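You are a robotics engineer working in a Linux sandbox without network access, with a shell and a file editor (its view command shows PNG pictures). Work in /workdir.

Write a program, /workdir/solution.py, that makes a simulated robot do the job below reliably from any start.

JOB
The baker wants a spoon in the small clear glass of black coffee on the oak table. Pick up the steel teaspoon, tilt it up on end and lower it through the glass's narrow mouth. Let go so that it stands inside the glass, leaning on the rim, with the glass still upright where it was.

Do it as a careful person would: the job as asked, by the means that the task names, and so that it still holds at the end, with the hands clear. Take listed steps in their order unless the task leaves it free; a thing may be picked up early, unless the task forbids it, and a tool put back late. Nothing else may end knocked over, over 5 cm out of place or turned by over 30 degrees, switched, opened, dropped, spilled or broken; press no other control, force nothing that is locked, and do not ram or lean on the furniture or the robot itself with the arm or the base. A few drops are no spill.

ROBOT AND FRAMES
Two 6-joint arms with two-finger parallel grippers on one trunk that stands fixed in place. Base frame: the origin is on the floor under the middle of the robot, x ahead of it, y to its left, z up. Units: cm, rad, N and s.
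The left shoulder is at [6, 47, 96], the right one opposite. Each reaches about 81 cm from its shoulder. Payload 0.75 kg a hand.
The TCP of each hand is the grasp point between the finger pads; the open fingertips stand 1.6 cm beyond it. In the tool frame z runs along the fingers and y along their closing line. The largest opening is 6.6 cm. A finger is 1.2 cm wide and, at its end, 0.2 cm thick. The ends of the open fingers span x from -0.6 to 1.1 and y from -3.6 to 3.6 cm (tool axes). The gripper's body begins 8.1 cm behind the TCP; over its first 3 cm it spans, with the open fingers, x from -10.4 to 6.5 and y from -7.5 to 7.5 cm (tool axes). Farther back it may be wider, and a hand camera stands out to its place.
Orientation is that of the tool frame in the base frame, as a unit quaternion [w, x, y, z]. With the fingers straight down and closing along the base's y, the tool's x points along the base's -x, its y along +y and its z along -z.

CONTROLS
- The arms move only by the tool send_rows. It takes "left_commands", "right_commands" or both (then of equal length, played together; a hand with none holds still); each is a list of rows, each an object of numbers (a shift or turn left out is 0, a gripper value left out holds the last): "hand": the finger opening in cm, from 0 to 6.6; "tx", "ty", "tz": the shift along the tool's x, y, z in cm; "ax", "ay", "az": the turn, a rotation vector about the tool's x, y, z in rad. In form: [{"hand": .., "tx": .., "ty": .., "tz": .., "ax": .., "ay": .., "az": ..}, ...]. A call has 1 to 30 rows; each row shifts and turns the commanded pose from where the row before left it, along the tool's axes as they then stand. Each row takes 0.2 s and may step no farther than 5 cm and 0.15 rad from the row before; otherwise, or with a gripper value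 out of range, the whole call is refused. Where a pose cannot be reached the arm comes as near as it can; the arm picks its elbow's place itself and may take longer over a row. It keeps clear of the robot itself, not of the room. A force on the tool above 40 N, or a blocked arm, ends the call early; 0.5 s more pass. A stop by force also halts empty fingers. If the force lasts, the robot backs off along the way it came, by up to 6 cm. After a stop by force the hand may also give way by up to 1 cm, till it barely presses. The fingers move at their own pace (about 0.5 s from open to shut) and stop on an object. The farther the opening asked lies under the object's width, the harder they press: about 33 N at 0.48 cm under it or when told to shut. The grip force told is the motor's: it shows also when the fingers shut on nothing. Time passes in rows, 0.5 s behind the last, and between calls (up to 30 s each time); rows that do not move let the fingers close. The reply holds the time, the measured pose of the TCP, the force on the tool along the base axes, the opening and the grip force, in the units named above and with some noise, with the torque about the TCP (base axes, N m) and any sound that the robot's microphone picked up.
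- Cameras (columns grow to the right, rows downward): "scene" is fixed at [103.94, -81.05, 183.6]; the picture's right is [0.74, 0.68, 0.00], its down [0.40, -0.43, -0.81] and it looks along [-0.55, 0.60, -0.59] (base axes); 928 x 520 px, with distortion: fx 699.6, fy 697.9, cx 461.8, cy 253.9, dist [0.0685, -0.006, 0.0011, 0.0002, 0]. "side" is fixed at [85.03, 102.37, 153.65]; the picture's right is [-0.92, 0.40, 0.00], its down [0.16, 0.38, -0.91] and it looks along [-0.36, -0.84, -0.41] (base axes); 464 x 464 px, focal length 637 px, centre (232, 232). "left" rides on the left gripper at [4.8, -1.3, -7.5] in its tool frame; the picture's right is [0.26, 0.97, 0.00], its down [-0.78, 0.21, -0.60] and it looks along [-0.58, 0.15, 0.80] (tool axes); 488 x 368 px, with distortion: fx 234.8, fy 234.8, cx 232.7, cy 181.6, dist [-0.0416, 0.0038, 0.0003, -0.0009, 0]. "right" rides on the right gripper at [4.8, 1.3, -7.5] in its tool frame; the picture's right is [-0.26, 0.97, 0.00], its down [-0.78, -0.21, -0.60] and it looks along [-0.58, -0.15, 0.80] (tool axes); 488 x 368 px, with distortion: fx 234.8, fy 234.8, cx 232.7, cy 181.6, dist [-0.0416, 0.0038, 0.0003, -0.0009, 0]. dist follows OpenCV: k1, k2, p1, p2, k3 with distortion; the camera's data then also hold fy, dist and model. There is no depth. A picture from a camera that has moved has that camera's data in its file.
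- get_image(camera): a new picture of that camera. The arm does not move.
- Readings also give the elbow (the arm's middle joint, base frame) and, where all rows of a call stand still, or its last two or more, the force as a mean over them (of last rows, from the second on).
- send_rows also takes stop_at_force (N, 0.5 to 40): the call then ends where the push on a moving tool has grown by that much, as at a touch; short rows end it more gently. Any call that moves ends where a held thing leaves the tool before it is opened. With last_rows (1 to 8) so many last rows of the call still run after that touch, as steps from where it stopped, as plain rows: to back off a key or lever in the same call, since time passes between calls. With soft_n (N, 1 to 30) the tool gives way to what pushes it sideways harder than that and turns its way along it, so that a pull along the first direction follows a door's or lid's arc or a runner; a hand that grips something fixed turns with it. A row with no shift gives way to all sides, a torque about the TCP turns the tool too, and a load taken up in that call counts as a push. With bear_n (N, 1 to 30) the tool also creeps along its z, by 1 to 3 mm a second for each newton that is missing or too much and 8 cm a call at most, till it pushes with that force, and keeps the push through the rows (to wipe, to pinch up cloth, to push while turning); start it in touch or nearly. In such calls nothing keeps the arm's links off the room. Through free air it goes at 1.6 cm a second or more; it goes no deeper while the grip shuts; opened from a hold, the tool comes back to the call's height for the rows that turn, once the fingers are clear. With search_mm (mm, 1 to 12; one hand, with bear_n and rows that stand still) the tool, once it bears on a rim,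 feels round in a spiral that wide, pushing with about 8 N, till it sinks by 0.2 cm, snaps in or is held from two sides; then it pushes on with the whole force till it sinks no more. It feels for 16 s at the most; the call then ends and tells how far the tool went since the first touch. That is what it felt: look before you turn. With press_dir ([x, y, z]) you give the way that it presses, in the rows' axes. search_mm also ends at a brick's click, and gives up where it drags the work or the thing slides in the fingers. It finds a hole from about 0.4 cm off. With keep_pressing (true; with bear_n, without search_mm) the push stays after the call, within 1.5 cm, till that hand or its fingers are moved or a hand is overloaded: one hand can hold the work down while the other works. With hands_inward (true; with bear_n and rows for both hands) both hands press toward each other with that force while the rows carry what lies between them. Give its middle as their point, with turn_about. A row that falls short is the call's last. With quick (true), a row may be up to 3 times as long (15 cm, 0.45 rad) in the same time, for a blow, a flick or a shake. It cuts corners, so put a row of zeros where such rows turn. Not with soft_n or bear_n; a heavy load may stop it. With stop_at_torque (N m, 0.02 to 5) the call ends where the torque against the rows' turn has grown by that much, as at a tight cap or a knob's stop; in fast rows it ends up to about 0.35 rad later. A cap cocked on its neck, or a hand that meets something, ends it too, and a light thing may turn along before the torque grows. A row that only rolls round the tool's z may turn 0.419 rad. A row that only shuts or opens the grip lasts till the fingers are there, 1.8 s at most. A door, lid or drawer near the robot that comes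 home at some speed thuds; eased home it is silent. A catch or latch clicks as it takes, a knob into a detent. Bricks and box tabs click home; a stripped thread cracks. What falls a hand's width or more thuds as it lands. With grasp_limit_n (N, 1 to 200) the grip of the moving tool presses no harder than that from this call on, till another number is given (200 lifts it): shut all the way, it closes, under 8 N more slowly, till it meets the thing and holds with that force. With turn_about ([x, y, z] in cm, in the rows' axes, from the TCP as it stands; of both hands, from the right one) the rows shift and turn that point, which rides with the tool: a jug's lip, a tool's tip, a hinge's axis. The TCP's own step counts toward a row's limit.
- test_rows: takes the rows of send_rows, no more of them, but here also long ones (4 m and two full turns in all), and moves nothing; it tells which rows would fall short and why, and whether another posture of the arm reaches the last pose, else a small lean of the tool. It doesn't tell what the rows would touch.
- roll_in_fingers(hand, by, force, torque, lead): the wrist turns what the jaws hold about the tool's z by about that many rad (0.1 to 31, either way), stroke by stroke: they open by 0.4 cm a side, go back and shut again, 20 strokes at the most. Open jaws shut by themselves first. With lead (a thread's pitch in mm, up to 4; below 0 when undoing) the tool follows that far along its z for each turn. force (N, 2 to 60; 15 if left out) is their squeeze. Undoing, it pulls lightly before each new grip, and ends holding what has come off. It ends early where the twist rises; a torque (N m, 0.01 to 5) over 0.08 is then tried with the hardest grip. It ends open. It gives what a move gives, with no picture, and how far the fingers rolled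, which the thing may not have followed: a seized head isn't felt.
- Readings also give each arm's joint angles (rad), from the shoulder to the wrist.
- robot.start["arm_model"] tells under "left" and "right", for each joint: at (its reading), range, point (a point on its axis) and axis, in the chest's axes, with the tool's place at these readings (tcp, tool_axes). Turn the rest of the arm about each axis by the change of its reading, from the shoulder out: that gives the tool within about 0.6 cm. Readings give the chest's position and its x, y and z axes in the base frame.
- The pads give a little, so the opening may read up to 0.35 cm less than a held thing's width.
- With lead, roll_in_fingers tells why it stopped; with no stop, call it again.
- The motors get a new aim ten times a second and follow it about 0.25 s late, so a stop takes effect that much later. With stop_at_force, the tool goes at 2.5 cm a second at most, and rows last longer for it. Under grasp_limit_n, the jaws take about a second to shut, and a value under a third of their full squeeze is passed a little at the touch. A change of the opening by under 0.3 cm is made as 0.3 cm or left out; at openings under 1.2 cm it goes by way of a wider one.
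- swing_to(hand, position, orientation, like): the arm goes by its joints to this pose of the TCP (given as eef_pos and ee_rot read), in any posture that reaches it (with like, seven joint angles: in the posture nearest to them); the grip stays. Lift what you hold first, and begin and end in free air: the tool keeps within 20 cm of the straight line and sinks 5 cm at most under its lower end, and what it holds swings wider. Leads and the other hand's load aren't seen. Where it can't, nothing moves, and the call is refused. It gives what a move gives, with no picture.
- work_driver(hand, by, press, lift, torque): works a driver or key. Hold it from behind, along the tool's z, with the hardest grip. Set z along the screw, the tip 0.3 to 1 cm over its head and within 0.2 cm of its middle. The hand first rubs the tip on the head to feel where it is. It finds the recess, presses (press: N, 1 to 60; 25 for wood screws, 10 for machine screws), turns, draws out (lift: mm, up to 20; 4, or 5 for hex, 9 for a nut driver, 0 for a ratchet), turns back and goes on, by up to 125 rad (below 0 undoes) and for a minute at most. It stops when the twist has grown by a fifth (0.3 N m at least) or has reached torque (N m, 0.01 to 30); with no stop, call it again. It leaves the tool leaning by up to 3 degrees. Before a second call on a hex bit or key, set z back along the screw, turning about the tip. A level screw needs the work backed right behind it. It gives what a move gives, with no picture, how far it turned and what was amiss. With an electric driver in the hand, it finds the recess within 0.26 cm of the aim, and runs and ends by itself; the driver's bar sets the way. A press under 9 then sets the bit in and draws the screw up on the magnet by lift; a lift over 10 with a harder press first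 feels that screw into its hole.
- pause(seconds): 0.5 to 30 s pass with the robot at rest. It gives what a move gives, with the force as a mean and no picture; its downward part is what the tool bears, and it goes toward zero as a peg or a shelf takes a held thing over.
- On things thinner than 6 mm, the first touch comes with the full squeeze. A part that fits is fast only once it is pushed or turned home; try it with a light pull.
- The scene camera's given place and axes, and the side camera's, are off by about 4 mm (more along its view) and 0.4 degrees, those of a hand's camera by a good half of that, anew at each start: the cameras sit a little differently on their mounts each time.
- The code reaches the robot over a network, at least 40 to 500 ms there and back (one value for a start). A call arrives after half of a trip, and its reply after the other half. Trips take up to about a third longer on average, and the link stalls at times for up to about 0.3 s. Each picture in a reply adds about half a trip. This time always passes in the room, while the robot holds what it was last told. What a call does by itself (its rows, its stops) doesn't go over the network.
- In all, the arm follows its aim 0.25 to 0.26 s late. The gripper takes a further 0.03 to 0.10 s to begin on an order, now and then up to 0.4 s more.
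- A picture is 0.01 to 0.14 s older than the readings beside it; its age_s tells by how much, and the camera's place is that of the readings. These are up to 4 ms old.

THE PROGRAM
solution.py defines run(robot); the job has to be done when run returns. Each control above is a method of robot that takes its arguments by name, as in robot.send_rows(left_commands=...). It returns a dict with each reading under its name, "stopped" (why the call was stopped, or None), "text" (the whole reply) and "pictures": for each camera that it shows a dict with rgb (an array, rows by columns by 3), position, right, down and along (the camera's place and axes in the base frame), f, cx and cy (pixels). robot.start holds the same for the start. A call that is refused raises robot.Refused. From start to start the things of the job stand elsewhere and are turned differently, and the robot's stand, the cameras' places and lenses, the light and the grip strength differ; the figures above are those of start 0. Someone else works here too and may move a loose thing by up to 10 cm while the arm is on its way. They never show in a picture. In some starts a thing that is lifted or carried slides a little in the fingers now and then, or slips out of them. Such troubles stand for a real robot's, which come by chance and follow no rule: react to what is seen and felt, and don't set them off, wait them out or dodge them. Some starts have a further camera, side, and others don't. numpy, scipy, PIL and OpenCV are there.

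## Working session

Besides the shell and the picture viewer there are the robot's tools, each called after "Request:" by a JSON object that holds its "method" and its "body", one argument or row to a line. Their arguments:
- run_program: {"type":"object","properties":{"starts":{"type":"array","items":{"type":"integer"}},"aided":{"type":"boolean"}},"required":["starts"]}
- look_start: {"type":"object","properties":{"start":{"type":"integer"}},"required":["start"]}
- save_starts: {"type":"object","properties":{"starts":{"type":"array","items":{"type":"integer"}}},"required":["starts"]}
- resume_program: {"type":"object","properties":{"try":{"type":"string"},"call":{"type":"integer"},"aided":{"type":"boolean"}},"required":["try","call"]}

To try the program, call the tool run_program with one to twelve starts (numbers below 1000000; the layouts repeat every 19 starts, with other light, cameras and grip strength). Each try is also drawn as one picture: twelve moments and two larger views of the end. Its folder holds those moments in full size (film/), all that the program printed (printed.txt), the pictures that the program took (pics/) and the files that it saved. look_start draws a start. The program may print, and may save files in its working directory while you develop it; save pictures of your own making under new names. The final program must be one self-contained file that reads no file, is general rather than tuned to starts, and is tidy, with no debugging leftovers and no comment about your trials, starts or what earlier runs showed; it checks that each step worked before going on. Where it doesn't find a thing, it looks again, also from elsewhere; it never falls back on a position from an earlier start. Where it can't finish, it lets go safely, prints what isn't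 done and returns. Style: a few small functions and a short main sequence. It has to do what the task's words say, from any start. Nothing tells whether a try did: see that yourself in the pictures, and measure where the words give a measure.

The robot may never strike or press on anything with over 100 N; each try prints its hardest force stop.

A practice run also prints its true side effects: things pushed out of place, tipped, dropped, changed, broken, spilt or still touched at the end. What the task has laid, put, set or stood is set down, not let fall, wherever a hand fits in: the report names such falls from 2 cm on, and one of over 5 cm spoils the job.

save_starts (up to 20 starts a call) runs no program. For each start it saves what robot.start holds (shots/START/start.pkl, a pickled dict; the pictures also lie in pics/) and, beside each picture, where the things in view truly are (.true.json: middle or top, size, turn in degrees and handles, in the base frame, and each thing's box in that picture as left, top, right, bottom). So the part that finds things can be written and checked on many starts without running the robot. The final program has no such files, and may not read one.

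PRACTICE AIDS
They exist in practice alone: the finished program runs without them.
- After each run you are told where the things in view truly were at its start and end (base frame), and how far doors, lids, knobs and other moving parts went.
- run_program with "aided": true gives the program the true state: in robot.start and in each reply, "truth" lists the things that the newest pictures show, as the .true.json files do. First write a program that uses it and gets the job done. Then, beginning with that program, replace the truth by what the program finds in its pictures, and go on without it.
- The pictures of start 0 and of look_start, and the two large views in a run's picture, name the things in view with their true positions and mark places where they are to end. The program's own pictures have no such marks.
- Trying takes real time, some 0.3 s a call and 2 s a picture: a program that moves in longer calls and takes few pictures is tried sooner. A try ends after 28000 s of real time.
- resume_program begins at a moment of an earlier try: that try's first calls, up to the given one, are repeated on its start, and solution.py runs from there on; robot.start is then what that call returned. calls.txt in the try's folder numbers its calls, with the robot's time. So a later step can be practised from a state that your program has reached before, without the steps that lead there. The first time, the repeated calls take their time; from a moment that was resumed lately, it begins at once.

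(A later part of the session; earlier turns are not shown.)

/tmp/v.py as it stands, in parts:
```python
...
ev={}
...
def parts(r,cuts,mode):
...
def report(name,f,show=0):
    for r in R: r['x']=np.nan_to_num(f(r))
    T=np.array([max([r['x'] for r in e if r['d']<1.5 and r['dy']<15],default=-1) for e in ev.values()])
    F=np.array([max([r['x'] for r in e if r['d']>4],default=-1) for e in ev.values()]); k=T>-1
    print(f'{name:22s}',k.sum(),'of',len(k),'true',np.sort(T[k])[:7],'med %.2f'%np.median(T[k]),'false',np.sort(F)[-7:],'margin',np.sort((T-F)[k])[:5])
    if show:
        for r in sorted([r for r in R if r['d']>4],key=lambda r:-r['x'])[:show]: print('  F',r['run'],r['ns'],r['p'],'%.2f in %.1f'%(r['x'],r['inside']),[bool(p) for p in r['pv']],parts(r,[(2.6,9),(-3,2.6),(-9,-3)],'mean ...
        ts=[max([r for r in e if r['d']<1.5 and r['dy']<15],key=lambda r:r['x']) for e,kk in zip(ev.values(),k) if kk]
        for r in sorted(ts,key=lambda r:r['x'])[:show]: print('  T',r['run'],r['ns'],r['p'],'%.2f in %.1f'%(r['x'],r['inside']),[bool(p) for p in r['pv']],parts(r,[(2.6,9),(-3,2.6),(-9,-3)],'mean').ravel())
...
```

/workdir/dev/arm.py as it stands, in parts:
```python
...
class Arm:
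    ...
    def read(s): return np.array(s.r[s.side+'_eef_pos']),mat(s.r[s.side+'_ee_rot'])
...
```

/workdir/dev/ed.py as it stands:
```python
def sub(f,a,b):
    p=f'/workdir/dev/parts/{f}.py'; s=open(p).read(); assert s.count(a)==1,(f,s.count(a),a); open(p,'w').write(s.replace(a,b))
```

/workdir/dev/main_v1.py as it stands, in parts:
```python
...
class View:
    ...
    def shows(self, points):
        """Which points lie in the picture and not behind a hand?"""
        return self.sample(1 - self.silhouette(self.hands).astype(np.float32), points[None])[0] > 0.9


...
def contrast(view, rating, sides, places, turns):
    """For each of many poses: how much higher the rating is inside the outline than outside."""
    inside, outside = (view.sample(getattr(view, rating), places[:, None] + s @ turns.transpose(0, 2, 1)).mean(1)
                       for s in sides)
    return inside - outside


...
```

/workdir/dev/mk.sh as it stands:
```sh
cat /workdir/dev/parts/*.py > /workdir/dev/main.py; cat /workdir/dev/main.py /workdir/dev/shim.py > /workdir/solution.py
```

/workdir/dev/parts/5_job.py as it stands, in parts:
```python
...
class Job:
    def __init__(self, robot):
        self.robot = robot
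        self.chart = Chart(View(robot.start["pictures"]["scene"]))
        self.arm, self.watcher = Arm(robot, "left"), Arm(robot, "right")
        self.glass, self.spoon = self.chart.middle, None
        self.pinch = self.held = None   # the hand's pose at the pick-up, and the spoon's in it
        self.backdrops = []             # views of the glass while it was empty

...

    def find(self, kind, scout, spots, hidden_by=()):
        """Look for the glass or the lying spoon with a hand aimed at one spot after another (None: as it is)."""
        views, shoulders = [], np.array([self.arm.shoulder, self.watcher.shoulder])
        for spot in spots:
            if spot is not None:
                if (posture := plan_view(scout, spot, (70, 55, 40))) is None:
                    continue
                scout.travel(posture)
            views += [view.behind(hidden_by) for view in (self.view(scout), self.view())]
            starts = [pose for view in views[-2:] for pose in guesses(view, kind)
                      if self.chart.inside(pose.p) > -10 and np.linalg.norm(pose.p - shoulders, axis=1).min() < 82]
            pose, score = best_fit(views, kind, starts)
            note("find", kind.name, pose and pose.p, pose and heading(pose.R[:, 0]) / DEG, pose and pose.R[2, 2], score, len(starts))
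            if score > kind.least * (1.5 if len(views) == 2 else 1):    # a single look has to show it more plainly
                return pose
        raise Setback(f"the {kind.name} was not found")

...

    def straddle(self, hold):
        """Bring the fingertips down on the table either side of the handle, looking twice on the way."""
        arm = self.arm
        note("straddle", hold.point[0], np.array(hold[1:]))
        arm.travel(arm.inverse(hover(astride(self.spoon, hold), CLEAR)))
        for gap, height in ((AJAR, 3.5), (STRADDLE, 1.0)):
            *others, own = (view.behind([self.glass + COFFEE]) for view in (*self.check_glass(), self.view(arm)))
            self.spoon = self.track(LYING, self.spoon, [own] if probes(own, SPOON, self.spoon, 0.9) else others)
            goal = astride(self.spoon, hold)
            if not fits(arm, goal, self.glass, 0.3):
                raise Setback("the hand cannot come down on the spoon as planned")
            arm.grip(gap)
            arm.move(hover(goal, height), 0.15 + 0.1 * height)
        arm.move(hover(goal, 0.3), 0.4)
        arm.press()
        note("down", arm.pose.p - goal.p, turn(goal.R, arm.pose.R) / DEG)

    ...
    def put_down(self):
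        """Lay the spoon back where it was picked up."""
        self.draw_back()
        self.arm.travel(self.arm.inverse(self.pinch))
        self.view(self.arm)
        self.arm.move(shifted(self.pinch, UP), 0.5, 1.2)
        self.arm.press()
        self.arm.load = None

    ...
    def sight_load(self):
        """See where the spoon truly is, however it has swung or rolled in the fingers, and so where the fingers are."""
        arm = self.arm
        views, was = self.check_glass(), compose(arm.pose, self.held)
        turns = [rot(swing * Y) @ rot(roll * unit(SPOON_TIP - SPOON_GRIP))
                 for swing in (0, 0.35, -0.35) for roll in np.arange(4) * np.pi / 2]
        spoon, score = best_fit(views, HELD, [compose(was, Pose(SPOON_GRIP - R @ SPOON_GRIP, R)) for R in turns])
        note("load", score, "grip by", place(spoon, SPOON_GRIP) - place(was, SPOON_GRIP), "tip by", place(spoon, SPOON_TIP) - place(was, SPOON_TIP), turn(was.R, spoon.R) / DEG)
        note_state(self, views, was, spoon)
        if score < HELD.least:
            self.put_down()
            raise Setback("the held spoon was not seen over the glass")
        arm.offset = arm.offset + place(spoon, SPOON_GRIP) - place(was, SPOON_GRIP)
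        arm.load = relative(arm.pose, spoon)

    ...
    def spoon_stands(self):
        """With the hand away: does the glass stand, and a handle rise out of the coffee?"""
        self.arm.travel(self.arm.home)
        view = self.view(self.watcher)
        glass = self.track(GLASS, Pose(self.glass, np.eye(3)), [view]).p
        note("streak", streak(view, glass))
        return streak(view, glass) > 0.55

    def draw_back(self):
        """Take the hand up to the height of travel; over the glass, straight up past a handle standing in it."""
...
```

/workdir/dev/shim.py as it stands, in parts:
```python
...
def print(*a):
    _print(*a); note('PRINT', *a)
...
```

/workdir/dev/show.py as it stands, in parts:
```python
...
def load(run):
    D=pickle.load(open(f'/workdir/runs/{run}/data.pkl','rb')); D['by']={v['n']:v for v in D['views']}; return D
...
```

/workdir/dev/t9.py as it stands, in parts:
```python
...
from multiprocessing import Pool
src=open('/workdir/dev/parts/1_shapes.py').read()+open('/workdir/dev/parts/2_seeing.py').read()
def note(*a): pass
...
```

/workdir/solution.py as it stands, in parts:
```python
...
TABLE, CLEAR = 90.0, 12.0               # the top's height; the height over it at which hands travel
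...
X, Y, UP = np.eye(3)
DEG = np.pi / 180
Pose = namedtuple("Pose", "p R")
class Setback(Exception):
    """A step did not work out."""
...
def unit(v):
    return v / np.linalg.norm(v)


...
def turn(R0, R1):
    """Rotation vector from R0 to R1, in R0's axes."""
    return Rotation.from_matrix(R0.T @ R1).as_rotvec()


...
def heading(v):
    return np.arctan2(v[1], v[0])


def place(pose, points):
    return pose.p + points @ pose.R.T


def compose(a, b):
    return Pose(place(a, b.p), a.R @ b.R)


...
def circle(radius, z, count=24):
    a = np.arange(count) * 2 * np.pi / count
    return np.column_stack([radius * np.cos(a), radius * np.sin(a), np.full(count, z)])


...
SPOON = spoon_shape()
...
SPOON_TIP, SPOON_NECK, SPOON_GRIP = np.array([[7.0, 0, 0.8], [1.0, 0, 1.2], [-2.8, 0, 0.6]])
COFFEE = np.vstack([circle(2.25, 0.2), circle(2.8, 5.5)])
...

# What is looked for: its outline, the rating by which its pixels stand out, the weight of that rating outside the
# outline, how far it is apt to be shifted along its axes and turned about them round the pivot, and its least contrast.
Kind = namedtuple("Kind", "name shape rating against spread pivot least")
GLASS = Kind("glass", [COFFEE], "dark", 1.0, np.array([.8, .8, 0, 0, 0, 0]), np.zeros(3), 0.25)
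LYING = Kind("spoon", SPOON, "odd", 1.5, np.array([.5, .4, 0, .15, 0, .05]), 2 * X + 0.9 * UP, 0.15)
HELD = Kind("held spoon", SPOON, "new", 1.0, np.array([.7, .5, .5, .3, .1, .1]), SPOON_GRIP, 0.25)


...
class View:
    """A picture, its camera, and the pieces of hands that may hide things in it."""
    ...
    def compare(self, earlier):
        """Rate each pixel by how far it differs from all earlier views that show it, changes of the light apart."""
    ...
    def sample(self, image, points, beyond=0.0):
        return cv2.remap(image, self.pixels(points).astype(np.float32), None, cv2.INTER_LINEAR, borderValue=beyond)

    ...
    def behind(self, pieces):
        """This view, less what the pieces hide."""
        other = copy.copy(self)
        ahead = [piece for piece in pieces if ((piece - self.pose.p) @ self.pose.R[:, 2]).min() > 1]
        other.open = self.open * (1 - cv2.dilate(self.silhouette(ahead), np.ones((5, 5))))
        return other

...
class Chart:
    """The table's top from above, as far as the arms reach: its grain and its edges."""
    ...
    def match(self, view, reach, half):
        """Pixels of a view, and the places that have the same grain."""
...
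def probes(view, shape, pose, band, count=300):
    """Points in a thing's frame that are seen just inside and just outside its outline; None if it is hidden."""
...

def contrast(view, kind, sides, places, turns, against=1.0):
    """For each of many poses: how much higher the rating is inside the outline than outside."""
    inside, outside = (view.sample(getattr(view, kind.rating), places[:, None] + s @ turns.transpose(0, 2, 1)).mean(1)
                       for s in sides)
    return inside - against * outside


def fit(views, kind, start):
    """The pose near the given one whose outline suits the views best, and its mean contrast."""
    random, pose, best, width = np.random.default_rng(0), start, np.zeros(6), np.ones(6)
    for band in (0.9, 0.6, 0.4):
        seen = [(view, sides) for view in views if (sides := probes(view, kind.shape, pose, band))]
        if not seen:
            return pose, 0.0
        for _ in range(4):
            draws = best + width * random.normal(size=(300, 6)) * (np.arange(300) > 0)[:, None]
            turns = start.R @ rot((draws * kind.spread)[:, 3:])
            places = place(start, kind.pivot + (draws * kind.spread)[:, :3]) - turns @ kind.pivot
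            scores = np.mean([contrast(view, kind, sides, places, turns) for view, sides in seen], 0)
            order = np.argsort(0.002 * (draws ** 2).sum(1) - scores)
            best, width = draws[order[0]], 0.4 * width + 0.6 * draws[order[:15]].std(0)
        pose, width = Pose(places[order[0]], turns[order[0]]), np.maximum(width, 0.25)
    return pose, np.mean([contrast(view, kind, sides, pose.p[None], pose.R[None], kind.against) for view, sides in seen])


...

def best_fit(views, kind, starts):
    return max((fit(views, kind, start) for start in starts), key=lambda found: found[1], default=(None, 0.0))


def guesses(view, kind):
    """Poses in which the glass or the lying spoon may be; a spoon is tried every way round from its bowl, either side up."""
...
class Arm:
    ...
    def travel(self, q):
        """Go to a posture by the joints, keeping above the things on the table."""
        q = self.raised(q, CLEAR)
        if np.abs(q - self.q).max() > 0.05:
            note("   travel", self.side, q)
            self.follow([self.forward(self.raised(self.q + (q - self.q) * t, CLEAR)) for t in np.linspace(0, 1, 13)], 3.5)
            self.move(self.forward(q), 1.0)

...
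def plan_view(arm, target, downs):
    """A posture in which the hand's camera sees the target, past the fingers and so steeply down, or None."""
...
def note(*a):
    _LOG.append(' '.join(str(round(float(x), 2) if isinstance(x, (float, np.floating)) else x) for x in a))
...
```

```bash
cd /workdir; cat > /tmp/w.py <<'E'
import sys; sys.path.insert(0,'/tmp')
from v import *
import warnings; warnings.simplefilter('ignore')
for r in R:
    for pv in r['pv']:
        if pv:
            for s in pv: s['odd0']=s['odd']
def rate(fn):
    for r in R:
        for pv in r['pv']:
            if pv:
                for s in pv: s['odd']=fn(s,pv[1])
sat=lambda c,k=10:(c[:,0]-c[:,2])/(c[:,0]+k)
for name,fn in (('odd',lambda s,o:s['odd0']),('sat10',lambda s,o:1-np.clip(sat(s['rgb'])/.55,0,1.2)),('sat2',lambda s,o:1-np.clip(sat(s['rgb'],2)/.55,0,1.2)),('sat30',lambda s,o:1-np.clip(sat(s['rgb'],30)/.5,0,1.2))):
    rate(fn); print(name)
    for mode in ('mean','max'):
        report('whole '+mode,lambda r:parts(r,[(-9,9)],mode).mean())
        report('min2 '+mode,lambda r:np.nanmean(parts(r,[(2.6,9),(-9,2.6)],mode),0).min())
        report('sum/2 whole '+mode,lambda r:parts(r,[(-9,9)],mode).sum()/2)
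        report('sum/2 min2 '+mode,lambda r:(np.nansum(parts(r,[(2.6,9),(-9,2.6)],mode),0)/2).min())
rate(lambda s,o:s['odd0'])
report('sum/2 whole max',lambda r:parts(r,[(-9,9)],'max').sum()/2,10)
report('sum/2 whole 1.5',lambda r:parts(r,[(-9,9)],'1.5').sum()/2,10)
E
python /tmp/w.py
```

```text
odd
whole mean             139 of 144 true [0.22 0.25 0.25 0.26 0.26 0.26 0.27] med 0.39 false [0.36 0.36 0.36 0.37 0.38 0.39 0.39] margin [-0.13 -0.1  -0.07 -0.04 -0.03]
min2 mean              139 of 144 true [0.13 0.17 0.18 0.2  0.21 0.22 0.23] med 0.36 false [0.32 0.33 0.34 0.34 0.35 0.37 0.37] margin [-0.18 -0.17 -0.1  -0.09 -0.08]
sum/2 whole mean       139 of 144 true [0.11 0.13 0.18 0.18 0.2  0.2  0.21] med 0.37 false [0.24 0.25 0.25 0.26 0.27 0.3  0.32] margin [-0.07  0.01  0.03  0.03  0.04]
sum/2 min2 mean        139 of 144 true [0.06 0.08 0.16 0.17 0.18 0.18 0.18] med 0.34 false [0.2  0.2  0.21 0.21 0.25 0.28 0.32] margin [-0.09 -0.03  0.01  0.01  0.01]
whole max              139 of 144 true [0.17 0.18 0.18 0.19 0.2  0.2  0.2 ] med 0.32 false [0.3  0.31 0.31 0.31 0.31 0.31 0.32] margin [-0.07 -0.07 -0.06 -0.05 -0.05]
min2 max               139 of 144 true [0.09 0.12 0.13 0.13 0.13 0.14 0.14] med 0.27 false [0.15 0.15 0.16 0.17 0.19 0.21 0.3 ] margin [-0.11 -0.02 -0.01 -0.    0.01]
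sum/2 whole max        139 of 144 true [0.1  0.11 0.13 0.13 0.17 0.17 0.18] med 0.29 false [0.19 0.19 0.19 0.2  0.21 0.22 0.27] margin [-0.03  0.01  0.03  0.03  0.05]
sum/2 min2 max         139 of 144 true [0.05 0.06 0.09 0.13 0.13 0.13 0.13] med 0.25 false [0.11 0.11 0.12 0.13 0.15 0.16 0.21] margin [-0.06 -0.01 -0.    0.03  0.05]
sat10
whole mean             139 of 144 true [0.02 0.03 0.04 0.06 0.07 0.07 0.07] med 0.19 false [0.28 0.29 0.3  0.31 0.32 0.33 0.33] margin [-0.14 -0.14 -0.1  -0.09 -0.08]
min2 mean              139 of 144 true [-0.02 -0.01 -0.01 -0.    0.    0.01  0.02] med 0.16 false [0.12 0.12 0.13 0.13 0.14 0.14 0.15] margin [-0.09 -0.07 -0.07 -0.04 -0.03]
sum/2 whole mean       139 of 144 true [0.01 0.01 0.02 0.04 0.04 0.04 0.04] med 0.18 false [0.16 0.16 0.17 0.18 0.18 0.19 0.2 ] margin [-0.11 -0.09 -0.09 -0.08 -0.07]
sum/2 min2 mean        139 of 144 true [-0.01 -0.01 -0.   -0.    0.    0.01  0.02] med 0.15 false [0.1  0.1  0.1  0.12 0.12 0.12 0.13] margin [-0.08 -0.07 -0.06 -0.05 -0.05]
whole max              139 of 144 true [-0.01  0.01  0.02  0.03  0.04  0.05  0.05] med 0.16 false [0.25 0.26 0.27 0.27 0.29 0.29 0.3 ] margin [-0.12 -0.1  -0.1  -0.09 -0.09]
min2 max               139 of 144 true [-0.11 -0.11 -0.02 -0.02 -0.01 -0.01 -0.01] med 0.13 false [0.07 0.07 0.08 0.09 0.1  0.12 0.13] margin [-0.13 -0.11 -0.03 -0.02 -0.01]
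sum/2 whole max        139 of 144 true [-0.    0.    0.01  0.02  0.02  0.03  0.03] med 0.16 false [0.14 0.14 0.14 0.14 0.15 0.15 0.16] margin [-0.07 -0.06 -0.05 -0.05 -0.05]
sum/2 min2 max         139 of 144 true [-0.06 -0.05 -0.01 -0.01 -0.01 -0.01 -0.  ] med 0.12 false [0.05 0.05 0.06 0.06 0.06 0.06 0.08] margin [-0.07 -0.06 -0.03 -0.03 -0.02]
sat2
whole mean             139 of 144 true [0.01 0.01 0.03 0.05 0.05 0.06 0.06] med 0.18 false [0.29 0.3  0.31 0.32 0.33 0.34 0.34] margin [-0.17 -0.17 -0.1  -0.1  -0.09]
min2 mean              139 of 144 true [-0.05 -0.03 -0.02 -0.02 -0.    0.    0.01] med 0.16 false [0.13 0.13 0.13 0.13 0.15 0.15 0.16] margin [-0.11 -0.08 -0.08 -0.07 -0.06]
sum/2 whole mean       139 of 144 true [0.   0.01 0.02 0.03 0.03 0.03 0.03] med 0.17 false [0.17 0.18 0.18 0.19 0.19 0.2  0.21] margin [-0.12 -0.11 -0.1  -0.09 -0.09]
sum/2 min2 mean        139 of 144 true [-0.02 -0.01 -0.01 -0.01 -0.    0.    0.01] med 0.15 false [0.1  0.1  0.11 0.13 0.13 0.13 0.13] margin [-0.1  -0.08 -0.08 -0.07 -0.06]
whole max              139 of 144 true [-0.03 -0.02  0.01  0.03  0.03  0.04  0.04] med 0.16 false [0.26 0.27 0.28 0.28 0.3  0.3  0.31] margin [-0.12 -0.12 -0.12 -0.11 -0.11]
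min2 max               139 of 144 true [-0.13 -0.13 -0.06 -0.04 -0.03 -0.03 -0.02] med 0.12 false [0.07 0.07 0.08 0.09 0.11 0.13 0.13] margin [-0.15 -0.13 -0.04 -0.04 -0.04]
sum/2 whole max        139 of 144 true [-0.01 -0.01  0.01  0.01  0.01  0.02  0.02] med 0.15 false [0.14 0.15 0.15 0.15 0.15 0.16 0.17] margin [-0.09 -0.08 -0.06 -0.06 -0.06]
sum/2 min2 max         139 of 144 true [-0.07 -0.06 -0.03 -0.03 -0.02 -0.02 -0.01] med 0.11 false [0.06 0.06 0.06 0.07 0.07 0.07 0.08] margin [-0.08 -0.07 -0.04 -0.04 -0.03]
sat30
whole mean             139 of 144 true [0.06 0.07 0.08 0.09 0.1  0.1  0.11] med 0.20 false [0.28 0.29 0.3  0.31 0.32 0.32 0.33] margin [-0.09 -0.09 -0.09 -0.08 -0.05]
min2 mean              139 of 144 true [0.   0.01 0.04 0.05 0.05 0.05 0.05] med 0.18 false [0.12 0.12 0.14 0.14 0.14 0.14 0.15] margin [-0.08 -0.07 -0.04 -0.    0.  ]
sum/2 whole mean       139 of 144 true [0.03 0.03 0.04 0.06 0.06 0.06 0.06] med 0.20 false [0.16 0.16 0.16 0.17 0.18 0.19 0.19] margin [-0.08 -0.07 -0.07 -0.05 -0.04]
sum/2 min2 mean        139 of 144 true [0.   0.01 0.02 0.02 0.02 0.05 0.05] med 0.17 false [0.1  0.1  0.1  0.11 0.12 0.12 0.12] margin [-0.05 -0.04 -0.04 -0.04 -0.04]
whole max              139 of 144 true [0.05 0.05 0.06 0.06 0.06 0.07 0.08] med 0.18 false [0.25 0.26 0.26 0.27 0.29 0.29 0.3 ] margin [-0.11 -0.08 -0.06 -0.06 -0.06]
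min2 max               139 of 144 true [-0.09 -0.08  0.02  0.02  0.04  0.04  0.04] med 0.15 false [0.07 0.07 0.08 0.09 0.09 0.12 0.12] margin [-0.11 -0.08 -0.    0.02  0.02]
sum/2 whole max        139 of 144 true [0.02 0.03 0.03 0.03 0.03 0.05 0.05] med 0.18 false [0.14 0.14 0.14 0.14 0.15 0.15 0.16] margin [-0.03 -0.03 -0.03 -0.03 -0.03]
sum/2 min2 max         139 of 144 true [-0.04 -0.04  0.01  0.02  0.02  0.02  0.04] med 0.14 false [0.05 0.06 0.06 0.06 0.07 0.07 0.08] margin [-0.05 -0.04 -0.01 -0.01  0.  ]
sum/2 whole max        139 of 144 true [0.1  0.11 0.13 0.13 0.17 0.17 0.18] med 0.29 false [0.19 0.19 0.19 0.2  0.21 0.22 0.27] margin [-0.03  0.01  0.03  0.03  0.05]
  F 010_start2 [45, 46] [63.08 21.86 90.09] 0.27 in 19.0 [True, True] [ 0.47  0.11   nan  0.3  -0.01 -0.  ]
  F 013_start23 [5, 6] [ 79.88 -20.11  91.49] 0.22 in -1.2 [True, True] [ 0.33 -0.02 -0.06  0.11  0.31  0.22]
  F 009_start1 [25, 26] [49.92 12.56 91.31] 0.21 in 17.0 [True, True] [0.   0.37 0.44 0.01 0.37 0.27]
  F 009_start9 [5, 6] [56.03 18.16 90.02] 0.20 in 8.1 [True, True] [ 0.6   0.26  0.25 -0.03  0.44  0.28]
  F 009_start9 [5, 6] [55.45 18.28 91.49] 0.20 in 7.6 [True, True] [ 0.53  0.27  0.29 -0.04  0.45  0.24]
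  F 013_start21 [5, 6] [ 78.09 -13.64  90.04] 0.19 in -9.8 [True, True] [0.02 0.08 0.05 0.54 0.07 0.01]
  F 015_start31 [47, 48] [58.92  8.54 90.05] 0.19 in 21.5 [True, True] [0.4  0.01 0.01 0.42 0.12 0.  ]
  F 009_start8 [5, 6] [ 72.7  -20.67  90.  ] 0.19 in -0.2 [True, True] [ 0.38  0.38  0.34  0.11  0.08 -0.03]
  F 010_start13 [45, 46] [ 74.63 -10.59  90.  ] 0.19 in 18.8 [True, True] [ 0.52 -0.01  0.11  0.31 -0.01 -0.  ]
  F 010_start2 [45, 46] [63.2  22.11 91.48] 0.19 in 18.9 [True, True] [0.44 0.17  nan 0.23 0.   0.  ]
  T 015_start35 [7, 8] [47.01 20.07 90.  ] 0.10 in 5.1 [False, True] [0.33 0.18 0.04]
  T 015_start32 [27, 28] [59.4  30.59 90.  ] 0.11 in 12.0 [False, True] [0.32 0.33 0.44]
  T 015_start35 [15, 16] [47.01 20.16 90.  ] 0.13 in 5.1 [False, True] [0.36 0.23 0.09]
  T 015_start27 [29, 30] [58.11 10.54 90.  ] 0.13 in 20.5 [False, True] [0.37 0.28 0.44]
  T 010_start8 [15, 16] [52.16 18.4  90.01] 0.17 in 16.1 [True, True] [0.39 0.28 0.34 0.24 0.04 0.25]
  T 010_start17 [17, 18] [58.28 22.33 90.  ] 0.17 in 11.3 [False, True] [0.34 0.3  0.51]
  T 015_start35 [9, 10] [46.93 20.05 90.  ] 0.18 in 5.1 [True, True] [0.33 0.25 0.07 0.34 0.2  0.06]
  T 013_start8 [32, 33] [55.85  8.96 90.02] 0.18 in 25.3 [False, True] [0.53 0.27 0.41]
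  T 015_start32 [25, 26] [59.13 30.27 90.01] 0.18 in 12.1 [True, True] [0.3  0.3  0.24 0.36 0.3  0.48]
  T 013_start17 [15, 16] [62.3  17.13 90.02] 0.19 in 17.8 [True, True] [0.23 0.18 0.31 0.36 0.21 0.29]
sum/2 whole 1.5        139 of 144 true [0.04 0.06 0.09 0.11 0.13 0.13 0.13] med 0.27 false [0.15 0.15 0.15 0.17 0.18 0.18 0.26] margin [-0.02 -0.02 -0.01  0.03  0.05]
  F 010_start2 [45, 46] [63.08 21.86 90.09] 0.26 in 19.0 [True, True] [ 0.47  0.11   nan  0.3  -0.01 -0.  ]
  F 010_start2 [45, 46] [63.2  22.11 91.48] 0.19 in 18.9 [True, True] [0.44 0.17  nan 0.23 0.   0.  ]
  F 015_start31 [47, 48] [58.92  8.54 90.05] 0.18 in 21.5 [True, True] [0.4  0.01 0.01 0.42 0.12 0.  ]
  F 009_start9 [5, 6] [56.03 18.16 90.02] 0.18 in 8.1 [True, True] [ 0.6   0.26  0.25 -0.03  0.44  0.28]
  F 010_start15 [5, 6] [53.93 15.97 90.27] 0.17 in 16.5 [True, True] [ 0.54  0.57  0.47  0.   -0.01 -0.  ]
  F 009_start9 [5, 6] [55.45 18.28 91.49] 0.15 in 7.6 [True, True] [ 0.53  0.27  0.29 -0.04  0.45  0.24]
  F 013_start23 [5, 6] [ 79.88 -20.11  91.49] 0.15 in -1.2 [True, True] [ 0.33 -0.02 -0.06  0.11  0.31  0.22]
  F 010_start2 [25, 26] [82.65 24.47 91.43] 0.15 in 6.6 [True, True] [ 0.28  0.     nan  0.21 -0.    0.  ]
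  F 010_start2 [35, 36] [62.41 23.32 91.51] 0.15 in 17.5 [True, True] [ 0.35 -0.01  0.14  0.17 -0.01  0.02]
  F 009_start1 [25, 26] [81.09 23.25 90.05] 0.15 in 21.5 [True, True] [0.31 0.02 0.16 0.23 0.01 0.01]
  T 015_start35 [7, 8] [47.01 20.07 90.  ] 0.04 in 5.1 [False, True] [0.33 0.18 0.04]
  T 015_start35 [15, 16] [47.01 20.16 90.  ] 0.06 in 5.1 [False, True] [0.36 0.23 0.09]
  T 015_start32 [27, 28] [59.4  30.59 90.  ] 0.09 in 12.0 [False, True] [0.32 0.33 0.44]
  T 015_start35 [19, 20] [46.94 19.9  90.  ] 0.11 in 5.2 [True, True] [ 0.35  0.37  0.19  0.31  0.13 -0.  ]
  T 015_start27 [29, 30] [58.11 10.54 90.  ] 0.13 in 20.5 [False, True] [0.37 0.28 0.44]
  T 015_start35 [33, 34] [46.86 19.88 90.  ] 0.13 in 5.2 [True, True] [ 0.28  0.26  0.39  0.32  0.2  -0.06]
  T 010_start17 [17, 18] [58.35 22.44 90.05] 0.13 in 11.3 [False, True] [0.37 0.34 0.48]
  T 015_start35 [9, 10] [46.93 20.05 90.  ] 0.13 in 5.1 [True, True] [0.33 0.25 0.07 0.34 0.2  0.06]
  T 015_start35 [5, 6] [46.81 19.86 90.  ] 0.13 in 5.1 [True, True] [ 0.23  0.3   0.44  0.3   0.23 -0.09]
  T 010_start8 [15, 16] [52.2  18.44 90.01] 0.15 in 16.1 [True, True] [0.39 0.27 0.3  0.26 0.06 0.26]
```

```bash
cd /workdir; cat > /tmp/x.py <<'E'
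import sys; sys.path.insert(0,'/tmp')
from v import *
import warnings; warnings.simplefilter('ignore')
def quad(r,mode,cut=2.6,lo=-9):
    out=[]
    for pv in r['pv']:
        if pv:
            v=[]
            for k,s in enumerate(pv):
                keep=s['q'][:,0]>lo; p=s['q'][keep]; odd=s['odd'][keep]
                q=2*(p[:,0]>cut)+(p[:,1]>0)*(k==1 or mode=='A')
                a=np.bincount(q,odd,4)/np.maximum(np.bincount(q,None,4),1)
                v.append(a if k==1 or mode=='A' else a[[0,0,2,2]])
            out.append(v[0]-v[1])
    return np.sum(out,0)/2 if out else np.zeros(4)
def rep(name,f,show=0):
    for r in R: r['x']=f(r)
    best=[max([r for r in e if r['d']<1.5 and r['dy']<15],key=lambda r:r['x'],default=None) for e in ev.values()]
    k=np.array([b is not None and all(b['pv']) for b in best]); T=np.array([b['x'] if b else -1 for b in best])
    F=np.array([max([r['x'] for r in e if r['d']>11],default=-1) for e in ev.values()]); P=np.array([max([r['x'] for r in e if 2.5<r['d']<11 or r['d']<2.5 and r['dy']>20],default=-1) for e in ev.values()])
    print(f'{name:12s}',k.sum(),'true',np.sort(T[k])[:8],'med %.2f'%np.median(T[k]),'far',np.sort(F)[-6:],'part',np.sort(P)[-5:],'margin',np.sort((T-np.maximum(F,P))[k])[:5])
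    for r in sorted([r for r in R if r['d']>2.5 or r['dy']>20],key=lambda r:-r['x'])[:show]: print('  F',r['run'],r['ns'],r['p'],'%.2f in %.1f d %.1f dy %.0f'%(r['x'],r['inside'],r['d'],r['dy']),[bool(p) for p in r['pv']],quad(r,'B'))
    for r in sorted([b for b,kk in zip(best,k) if kk],key=lambda r:r['x'])[:show]: print('  T',r['run'],r['ns'],r['p'],'%.2f in %.1f'%(r['x'],r['inside']),quad(r,'B'))
for mode in 'AB':
    for lo in (-9,-4):
        rep(f'{mode} {lo} min',lambda r:quad(r,mode,lo=lo).min())
        rep(f'{mode} {lo} low2',lambda r:np.sort(quad(r,mode,lo=lo))[:2].mean())
        rep(f'{mode} {lo} min+mean',lambda r:(quad(r,mode,lo=lo).min()+quad(r,mode,lo=lo).mean())/2)
rep('B',lambda r:quad(r,'B').min(),8)
E
python /tmp/x.py
```

```text
A -9 min     114 true [0.11 0.14 0.15 0.16 0.16 0.17 0.17 0.17] med 0.30 far [0.11 0.12 0.12 0.13 0.15 0.17] part [0.16 0.17 0.18 0.18 0.19] margin [0.04 0.04 0.06 0.08 0.08]
A -9 low2    114 true [0.14 0.18 0.18 0.19 0.19 0.2  0.21 0.21] med 0.33 far [0.14 0.14 0.15 0.15 0.15 0.19] part [0.18 0.18 0.19 0.19 0.23] margin [0.02 0.08 0.08 0.1  0.14]
A -9 min+mean 114 true [0.18 0.18 0.19 0.2  0.21 0.22 0.22 0.23] med 0.34 far [0.15 0.15 0.15 0.15 0.16 0.19] part [0.19 0.19 0.21 0.22 0.23] margin [0.03 0.09 0.09 0.1  0.1 ]
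A -4 min     114 true [0.09 0.11 0.12 0.14 0.14 0.14 0.16 0.16] med 0.28 far [0.11 0.11 0.12 0.13 0.15 0.17] part [0.17 0.17 0.17 0.18 0.19] margin [0.02 0.03 0.04 0.07 0.08]
A -4 low2    114 true [0.16 0.17 0.17 0.17 0.18 0.18 0.18 0.19] med 0.31 far [0.14 0.15 0.15 0.15 0.15 0.19] part [0.18 0.19 0.19 0.19 0.2 ] margin [0.02 0.02 0.1  0.1  0.11]
A -4 min+mean 114 true [0.17 0.18 0.2  0.2  0.21 0.21 0.21 0.22] med 0.32 far [0.15 0.15 0.16 0.16 0.16 0.2 ] part [0.19 0.19 0.21 0.21 0.23] margin [0.03 0.07 0.08 0.09 0.1 ]
B -9 min     114 true [0.13 0.15 0.15 0.18 0.18 0.18 0.18 0.18] med 0.31 far [0.12 0.12 0.12 0.12 0.15 0.17] part [0.18 0.2  0.2  0.26 0.27] margin [0.05 0.06 0.06 0.07 0.07]
B -9 low2    114 true [0.18 0.18 0.2  0.2  0.21 0.21 0.21 0.21] med 0.34 far [0.13 0.14 0.15 0.15 0.15 0.18] part [0.19 0.22 0.22 0.27 0.28] margin [0.05 0.09 0.09 0.09 0.1 ]
B -9 min+mean 114 true [0.2  0.2  0.22 0.22 0.23 0.24 0.24 0.24] med 0.34 far [0.16 0.16 0.16 0.16 0.16 0.19] part [0.21 0.23 0.24 0.28 0.29] margin [0.07 0.08 0.11 0.11 0.11]
B -4 min     114 true [0.08 0.11 0.13 0.13 0.15 0.15 0.16 0.17] med 0.29 far [0.11 0.12 0.12 0.13 0.15 0.16] part [0.19 0.19 0.2  0.2  0.22] margin [0.01 0.02 0.03 0.04 0.04]
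B -4 low2    114 true [0.16 0.17 0.17 0.18 0.18 0.19 0.19 0.2 ] med 0.31 far [0.13 0.14 0.15 0.17 0.17 0.18] part [0.2  0.21 0.22 0.23 0.26] margin [0.03 0.04 0.04 0.05 0.1 ]
B -4 min+mean 114 true [0.19 0.19 0.2  0.21 0.21 0.21 0.22 0.22] med 0.32 far [0.16 0.16 0.16 0.16 0.17 0.2 ] part [0.22 0.23 0.23 0.27 0.28] margin [0.03 0.06 0.07 0.08 0.08]
B            114 true [0.13 0.15 0.15 0.18 0.18 0.18 0.18 0.18] med 0.31 far [0.12 0.12 0.12 0.12 0.15 0.17] part [0.18 0.2  0.2  0.26 0.27] margin [0.05 0.06 0.06 0.07 0.07]
  F 015_start30 [5, 6] [54.09 23.8  90.28] 0.27 in 8.9 d 1.0 dy 179 [True, True] [0.29 0.28 0.27 0.32]
  F 009_start9 [5, 6] [56.03 18.16 90.02] 0.26 in 8.1 d 5.7 dy 177 [True, True] [0.26 0.33 0.4  0.3 ]
  F 009_start9 [5, 6] [55.45 18.28 91.49] 0.25 in 7.6 d 6.2 dy 180 [True, True] [0.26 0.32 0.25 0.35]
  F 013_start21 [35, 36] [62.04 21.05 90.07] 0.20 in 17.4 d 1.3 dy 173 [True, True] [0.25 0.38 0.24 0.2 ]
  F 015_start26 [5, 6] [62.21 19.9  90.17] 0.20 in 20.5 d 0.8 dy 174 [True, True] [0.29 0.2  0.23 0.33]
  F 015_start36 [25, 26] [53.14 16.35 91.49] 0.18 in 11.0 d 0.2 dy 180 [True, True] [0.2  0.25 0.19 0.18]
  F 009_start8 [5, 6] [ 72.7  -20.67  90.  ] 0.17 in -0.2 d 37.5 dy 60 [True, True] [0.21 0.17 0.19 0.29]
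  F 015_start32 [5, 6] [60.65 22.35 91.48] 0.17 in 18.7 d 1.2 dy 176 [True, True] [0.4  0.2  0.24 0.17]
  T 015_start35 [9, 10] [46.93 20.05 90.  ] 0.13 in 5.1 [0.25 0.13 0.46 0.22]
  T 015_start35 [19, 20] [46.94 19.9  90.  ] 0.15 in 5.2 [0.22 0.15 0.37 0.29]
  T 013_start23 [25, 26] [63.17 15.36 90.02] 0.15 in 19.4 [0.34 0.15 0.59 0.42]
  T 013_start12 [45, 46] [59.58 22.78 90.02] 0.18 in 12.0 [0.18 0.34 0.31 0.52]
  T 015_start31 [13, 14] [59.75 16.65 90.01] 0.18 in 16.3 [0.42 0.52 0.18 0.54]
  T 009_start4 [15, 16] [61.78 25.68 91.43] 0.18 in 11.8 [0.24 0.3  0.18 0.51]
  T 013_start12 [35, 36] [61.19 22.71 90.05] 0.18 in 13.2 [0.28 0.41 0.18 0.47]
  T 015_start27 [27, 28] [58.07 10.6  90.02] 0.18 in 20.5 [0.34 0.18 0.55 0.23]
```

```bash
cd /workdir; python - <<'E'
import sys; sys.path.insert(0,'dev')
from ed import sub
sub('1_shapes','''# What is looked for: its outline, the rating by which its pixels stand out, the weight of that rating outside the
# outline, how far it is apt to be shifted along its axes and turned about them round the pivot, and its least contrast.
Kind = namedtuple("Kind", "name shape rating against spread pivot least")
GLASS = Kind("glass", [COFFEE], "dark", 1.0, np.array([.8, .8, 0, 0, 0, 0]), np.zeros(3), 0.25)
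LYING = Kind("spoon", SPOON, "odd", 1.5, np.array([.5, .4, 0, .15, 0, .05]), 2 * X + 0.9 * UP, 0.15)
HELD = Kind("held spoon", SPOON, "new", 1.0, np.array([.7, .5, .5, .3, .1, .1]), SPOON_GRIP, 0.25)
''','''# What is looked for: its outline, the rating by which its pixels stand out, how far it is apt to be
# shifted along its axes and turned about them round the pivot, and the least contrast that it shows.
Kind = namedtuple("Kind", "name shape rating spread pivot least")
GLASS = Kind("glass", [COFFEE], "dark", np.array([.8, .8, 0, 0, 0, 0]), np.zeros(3), 0.25)
LYING = Kind("spoon", SPOON, "odd", np.array([.5, .4, 0, .15, 0, .05]), 2.5 * X + 0.9 * UP, 0.2)
HELD = Kind("held spoon", SPOON, "new", np.array([.7, .5, .5, .3, .1, .1]), SPOON_GRIP, 0.25)
''')
sub('2_seeing','    return inside - against * outside\n','    return inside - outside\n')
sub('2_seeing','def contrast(view, kind, sides, places, turns, against=1.0):','def contrast(view, kind, sides, places, turns):')
sub('2_seeing','    return pose, np.mean([contrast(view, kind, sides, pose.p[None], pose.R[None], kind.against) for view, sides in seen])\n','''    return pose, scores[order[0]]


def likeness(views, kind, pose):
    """A stricter contrast, for which each half has to stand out to either side, and in two views at least."""
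    total, seen = np.zeros(4), 0
    for view in views:
        if sides := probes(view, kind.shape, pose, 0.4):
            inside, outside = (view.sample(getattr(view, kind.rating), place(pose, s)[None])[0] for s in sides)
            (front_in, _), (front_out, left_out) = ((s > kind.pivot).T[:2] for s in sides)
            for i, (front, left) in enumerate(itertools.product((True, False), repeat=2)):
                a, b = inside[front_in == front], outside[(front_out == front) & (left_out == left)]
                total[i] += a.mean() - b.mean() if len(a) and len(b) else 0
            seen += 1
    return (total.min() + total.mean()) / 2 / max(seen, 2)
''')
sub('2_seeing','''def best_fit(views, kind, starts):
    return max((fit(views, kind, start) for start in starts), key=lambda found: found[1], default=(None, 0.0))


''','')
s=open('dev/parts/5_job.py').read()
a=s.index('    def find(self'); b=s.index('    def straddle(self')
s=s[:a]+'''    def candidates(self, kind, views, earlier):
        """Where within the arms' reach the thing may be, each with its likeness, the likeliest first."""
        shoulders = np.array([self.arm.shoulder, self.watcher.shoulder])
        starts = [pose for view in views[-2:] for pose in guesses(view, kind)
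                  if self.chart.inside(pose.p) > -5 and np.linalg.norm(pose.p - shoulders, axis=1).min() < 82]
        poses = [fit(views, kind, start)[0] for start in starts + [pose for pose, _ in earlier[:2]]]
        return sorted(((pose, likeness(views, kind, pose)) for pose in poses), key=lambda found: -found[1])

    def find(self, kind, scout, around, hidden_by=()):
        """Look for the glass or the lying spoon, aiming a hand at what may be it, else at spots round about."""
        looks, found, aimed = [], [], []
        for count in range(1, 10):
            looks.append(self.view(scout).behind(hidden_by))
            found = self.candidates(kind, looks[-2:] + [self.view().behind(hidden_by)], found)
            note("find", kind.name, *[x for pose, score in found[:1] for x in (pose.p, heading(pose.R[:, 0]) / DEG, pose.R[2, 2], score)], len(found), [(p.p[:2].round().tolist(), round(float(s), 2)) for p, s in found if np.linalg.norm(p.p - found[0][0].p) > 3][:1])
            if found and found[0][1] > kind.least * (0.8 + 0.5 / count):    # the sooner, the plainer it has to be
                return found[0][0]
            spots = [pose.p for pose, score in found if score > kind.least / 2] + [around, *(around + circle(14, 0, 6))]
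            for spot in spots:
                if all(np.linalg.norm(spot - old) > 6 for old in aimed):
                    aimed.append(spot)
                    if (posture := plan_view(scout, spot, (70, 55, 40))) is not None:
                        scout.travel(posture)
                        break
        raise Setback(f"the {kind.name} was not found")

    def find_glass(self):
        """Find the glass with the working arm out of the way, and set the other hand to watch it."""
        self.arm.travel(self.arm.home)
        self.glass, self.glass_seen = self.find(GLASS, self.watcher, self.glass).p, True
        posture = plan_view(self.watcher, self.glass + 10 * UP, (36, 30, 24))
        self.watcher.travel(self.watcher.home if posture is None else posture)

    def find_spoon(self):
        """Find the spoon on the table, and give the work to the arm nearer to it."""
        around = np.append(self.arm.pose.p[:2], TABLE)
        if self.chart.inside(around) < 0:
            around = self.glass + 15 * unit((self.arm.shoulder - self.glass) * (1, 1, 0))
        self.spoon = self.find(LYING, self.arm, around, [self.glass + COFFEE])
        if np.linalg.norm(self.spoon.p - self.watcher.shoulder) < np.linalg.norm(self.spoon.p - self.arm.shoulder) - 3:
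            self.arm, self.watcher = self.watcher, self.arm
            self.find_glass()

    def track(self, kind, near, views):
        pose, score = fit(views, kind, near)
        note("  track", kind.name, pose.p - near.p, turn(near.R, pose.R) / DEG, score)
        if score < kind.least:
            raise Setback(f"the {kind.name} is not where it was")
        return pose

    def check_glass(self):
        """Make sure that the glass has stayed. Gives the views of it, with what is new in them marked."""
        views, self.glass_seen = [self.view(), self.view(self.watcher)], False
        self.glass, self.glass_seen = self.track(GLASS, Pose(self.glass, np.eye(3)), views).p, True
        for view, earlier in zip(views, zip(*self.backdrops)):
            view.compare(earlier)
        return views

'''+s[b:]
open('dev/parts/5_job.py','w').write(s)
sub('5_job','        self.glass, self.spoon = self.chart.middle, None\n','        self.glass, self.glass_seen, self.spoon = self.chart.middle, False, None\n')
sub('5_job','''        spoon, score = best_fit(views, HELD, [compose(was, Pose(SPOON_GRIP - R @ SPOON_GRIP, R)) for R in turns])
''','''        starts = [compose(was, Pose(SPOON_GRIP - R @ SPOON_GRIP, R)) for R in turns]
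        spoon, score = max((fit(views, HELD, start) for start in starts), key=lambda found: found[1])
''')
sub('5_job','''        view = self.view(self.watcher)
        glass = self.track(GLASS, Pose(self.glass, np.eye(3)), [view]).p
''','''        view = self.check_glass()[1]
        glass = self.track(GLASS, Pose(self.glass, np.eye(3)), [view]).p
''')
sub('5_job','''        self.draw_back()
        self.find_glass()
        if self.arm.load:''','''        self.draw_back()
        if not self.glass_seen:
            self.find_glass()
        if self.arm.load:''')
E
sh dev/mk.sh
cat > dev/t21.py <<'E'
# glass likeness in recorded find events
import sys,types,pickle,os,glob,re; sys.path[:0]=['/workdir','/workdir/dev']
from solution import *
import show
for run in sorted(os.path.basename(p) for p in glob.glob('/workdir/runs/01[035]*'))[int(sys.argv[1])::2]:
    L=open(f'/workdir/runs/{run}/log.txt').read().split('\n'); ns=[]; D=show.load(run); ev=[]
    for l in L:
        m=re.match(r' +view (\w+) (\d+)',l)
        if m: ns.append(int(m[2]))
        if l.startswith('find glass'): ev.append(ns[-2:])
    J=Job.__new__(Job); J.chart=Chart(View(D['pics'][0])); J.arm=types.SimpleNamespace(shoulder=np.array([6,47,96.])); J.watcher=types.SimpleNamespace(shoulder=np.array([6,-47,96.]))
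    g=D['views'][-1]['glass']; out=[]
    for e in ev[:3]+ev[-1:]:
        F=J.candidates(GLASS,[show.view(D,n) for n in e],[])
        out.append('%.2f/%.2f'%(max([s for p,s in F if np.linalg.norm(p.p-g)<1],default=0),max([s for p,s in F if np.linalg.norm(p.p-g)>2],default=0)))
    print(run,*out)
E
python dev/t21.py 0 > /tmp/o0 & python dev/t21.py 1 > /tmp/o1; wait; cat /tmp/o0 /tmp/o1
```

```text
010_start0 0.24/0.01 0.50/0.01 0.50/0.03 0.48/0.01
010_start11 0.23/0.01 0.50/0.05 0.33/0.01 0.33/0.01
010_start13 0.27/0.05 0.51/0.02 0.51/0.01 0.49/0.01
010_start17 0.00/0.04 0.00/0.04 0.00/0.04 0.46/0.05
010_start2 0.44/0.01 0.36/0.02 0.43/0.04 0.45/0.01
013_start1 0.22/0.03 0.44/0.03 0.43/0.03 0.39/0.03
013_start13 0.27/0.05 0.48/0.07 0.49/0.03 0.52/0.03
013_start2 0.44/0.01 0.42/0.05 0.41/0.03 0.45/0.02
013_start21 0.19/0.01 0.37/0.04 0.20/0.05 0.30/0.04
013_start23 0.43/0.03 0.46/0.00 0.48/0.03 0.45/0.00
013_start25 0.27/0.00 0.54/0.03 0.27/0.01 0.36/0.05
015_start26 0.22/0.03 0.45/0.05 0.44/0.05 0.44/0.05
015_start28 0.26/0.01 0.23/0.03 0.25/0.02 0.25/0.02
015_start30 0.23/0.01 0.48/0.02 0.41/0.04 0.41/0.04
015_start32 0.30/0.00 0.56/0.01 0.60/0.05 0.40/0.05
015_start34 0.23/0.04 0.49/0.05 0.44/0.02 0.44/0.02
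015_start36 0.24/0.02 0.46/0.04 0.45/0.05 0.45/0.06
010_start10 0.23/0.02 0.48/0.04 0.45/0.04 0.44/0.06
010_start12 0.22/0.04 0.52/0.07 0.52/0.04 0.38/0.03
010_start15 0.25/0.02 0.50/0.03 0.47/0.02 0.47/0.02
010_start18 0.25/0.01 0.47/0.05 0.49/0.01 0.48/0.01
010_start8 0.22/0.03 0.52/0.05 0.51/0.04 0.29/0.01
013_start12 0.22/0.04 0.53/0.04 0.52/0.06 0.37/0.02
013_start17 0.24/0.04 0.51/0.04 0.46/0.05 0.44/0.07
013_start20 0.21/0.02 0.39/0.05 0.39/0.04 0.40/0.09
013_start22 0.24/0.03 0.49/0.06 0.49/0.03 0.42/0.02
013_start24 0.23/0.02 0.44/0.08 0.42/0.04 0.42/0.05
013_start8 0.22/0.03 0.53/0.06 0.54/0.05 0.34/0.03
015_start27 0.24/0.04 0.52/0.03 0.54/0.03 0.36/0.05
015_start29 0.17/0.01 0.39/0.04 0.37/0.04 0.39/0.01
015_start31 0.27/0.01 0.00/0.07 0.21/0.03 0.44/0.04
015_start33 0.40/0.02 0.38/0.02 0.40/0.03 0.35/0.03
015_start35 0.19/0.01 0.38/0.05 0.39/0.04 0.35/0.01
015_start37 0.27/0.02 0.00/0.11 0.50/0.02 0.40/0.04
```

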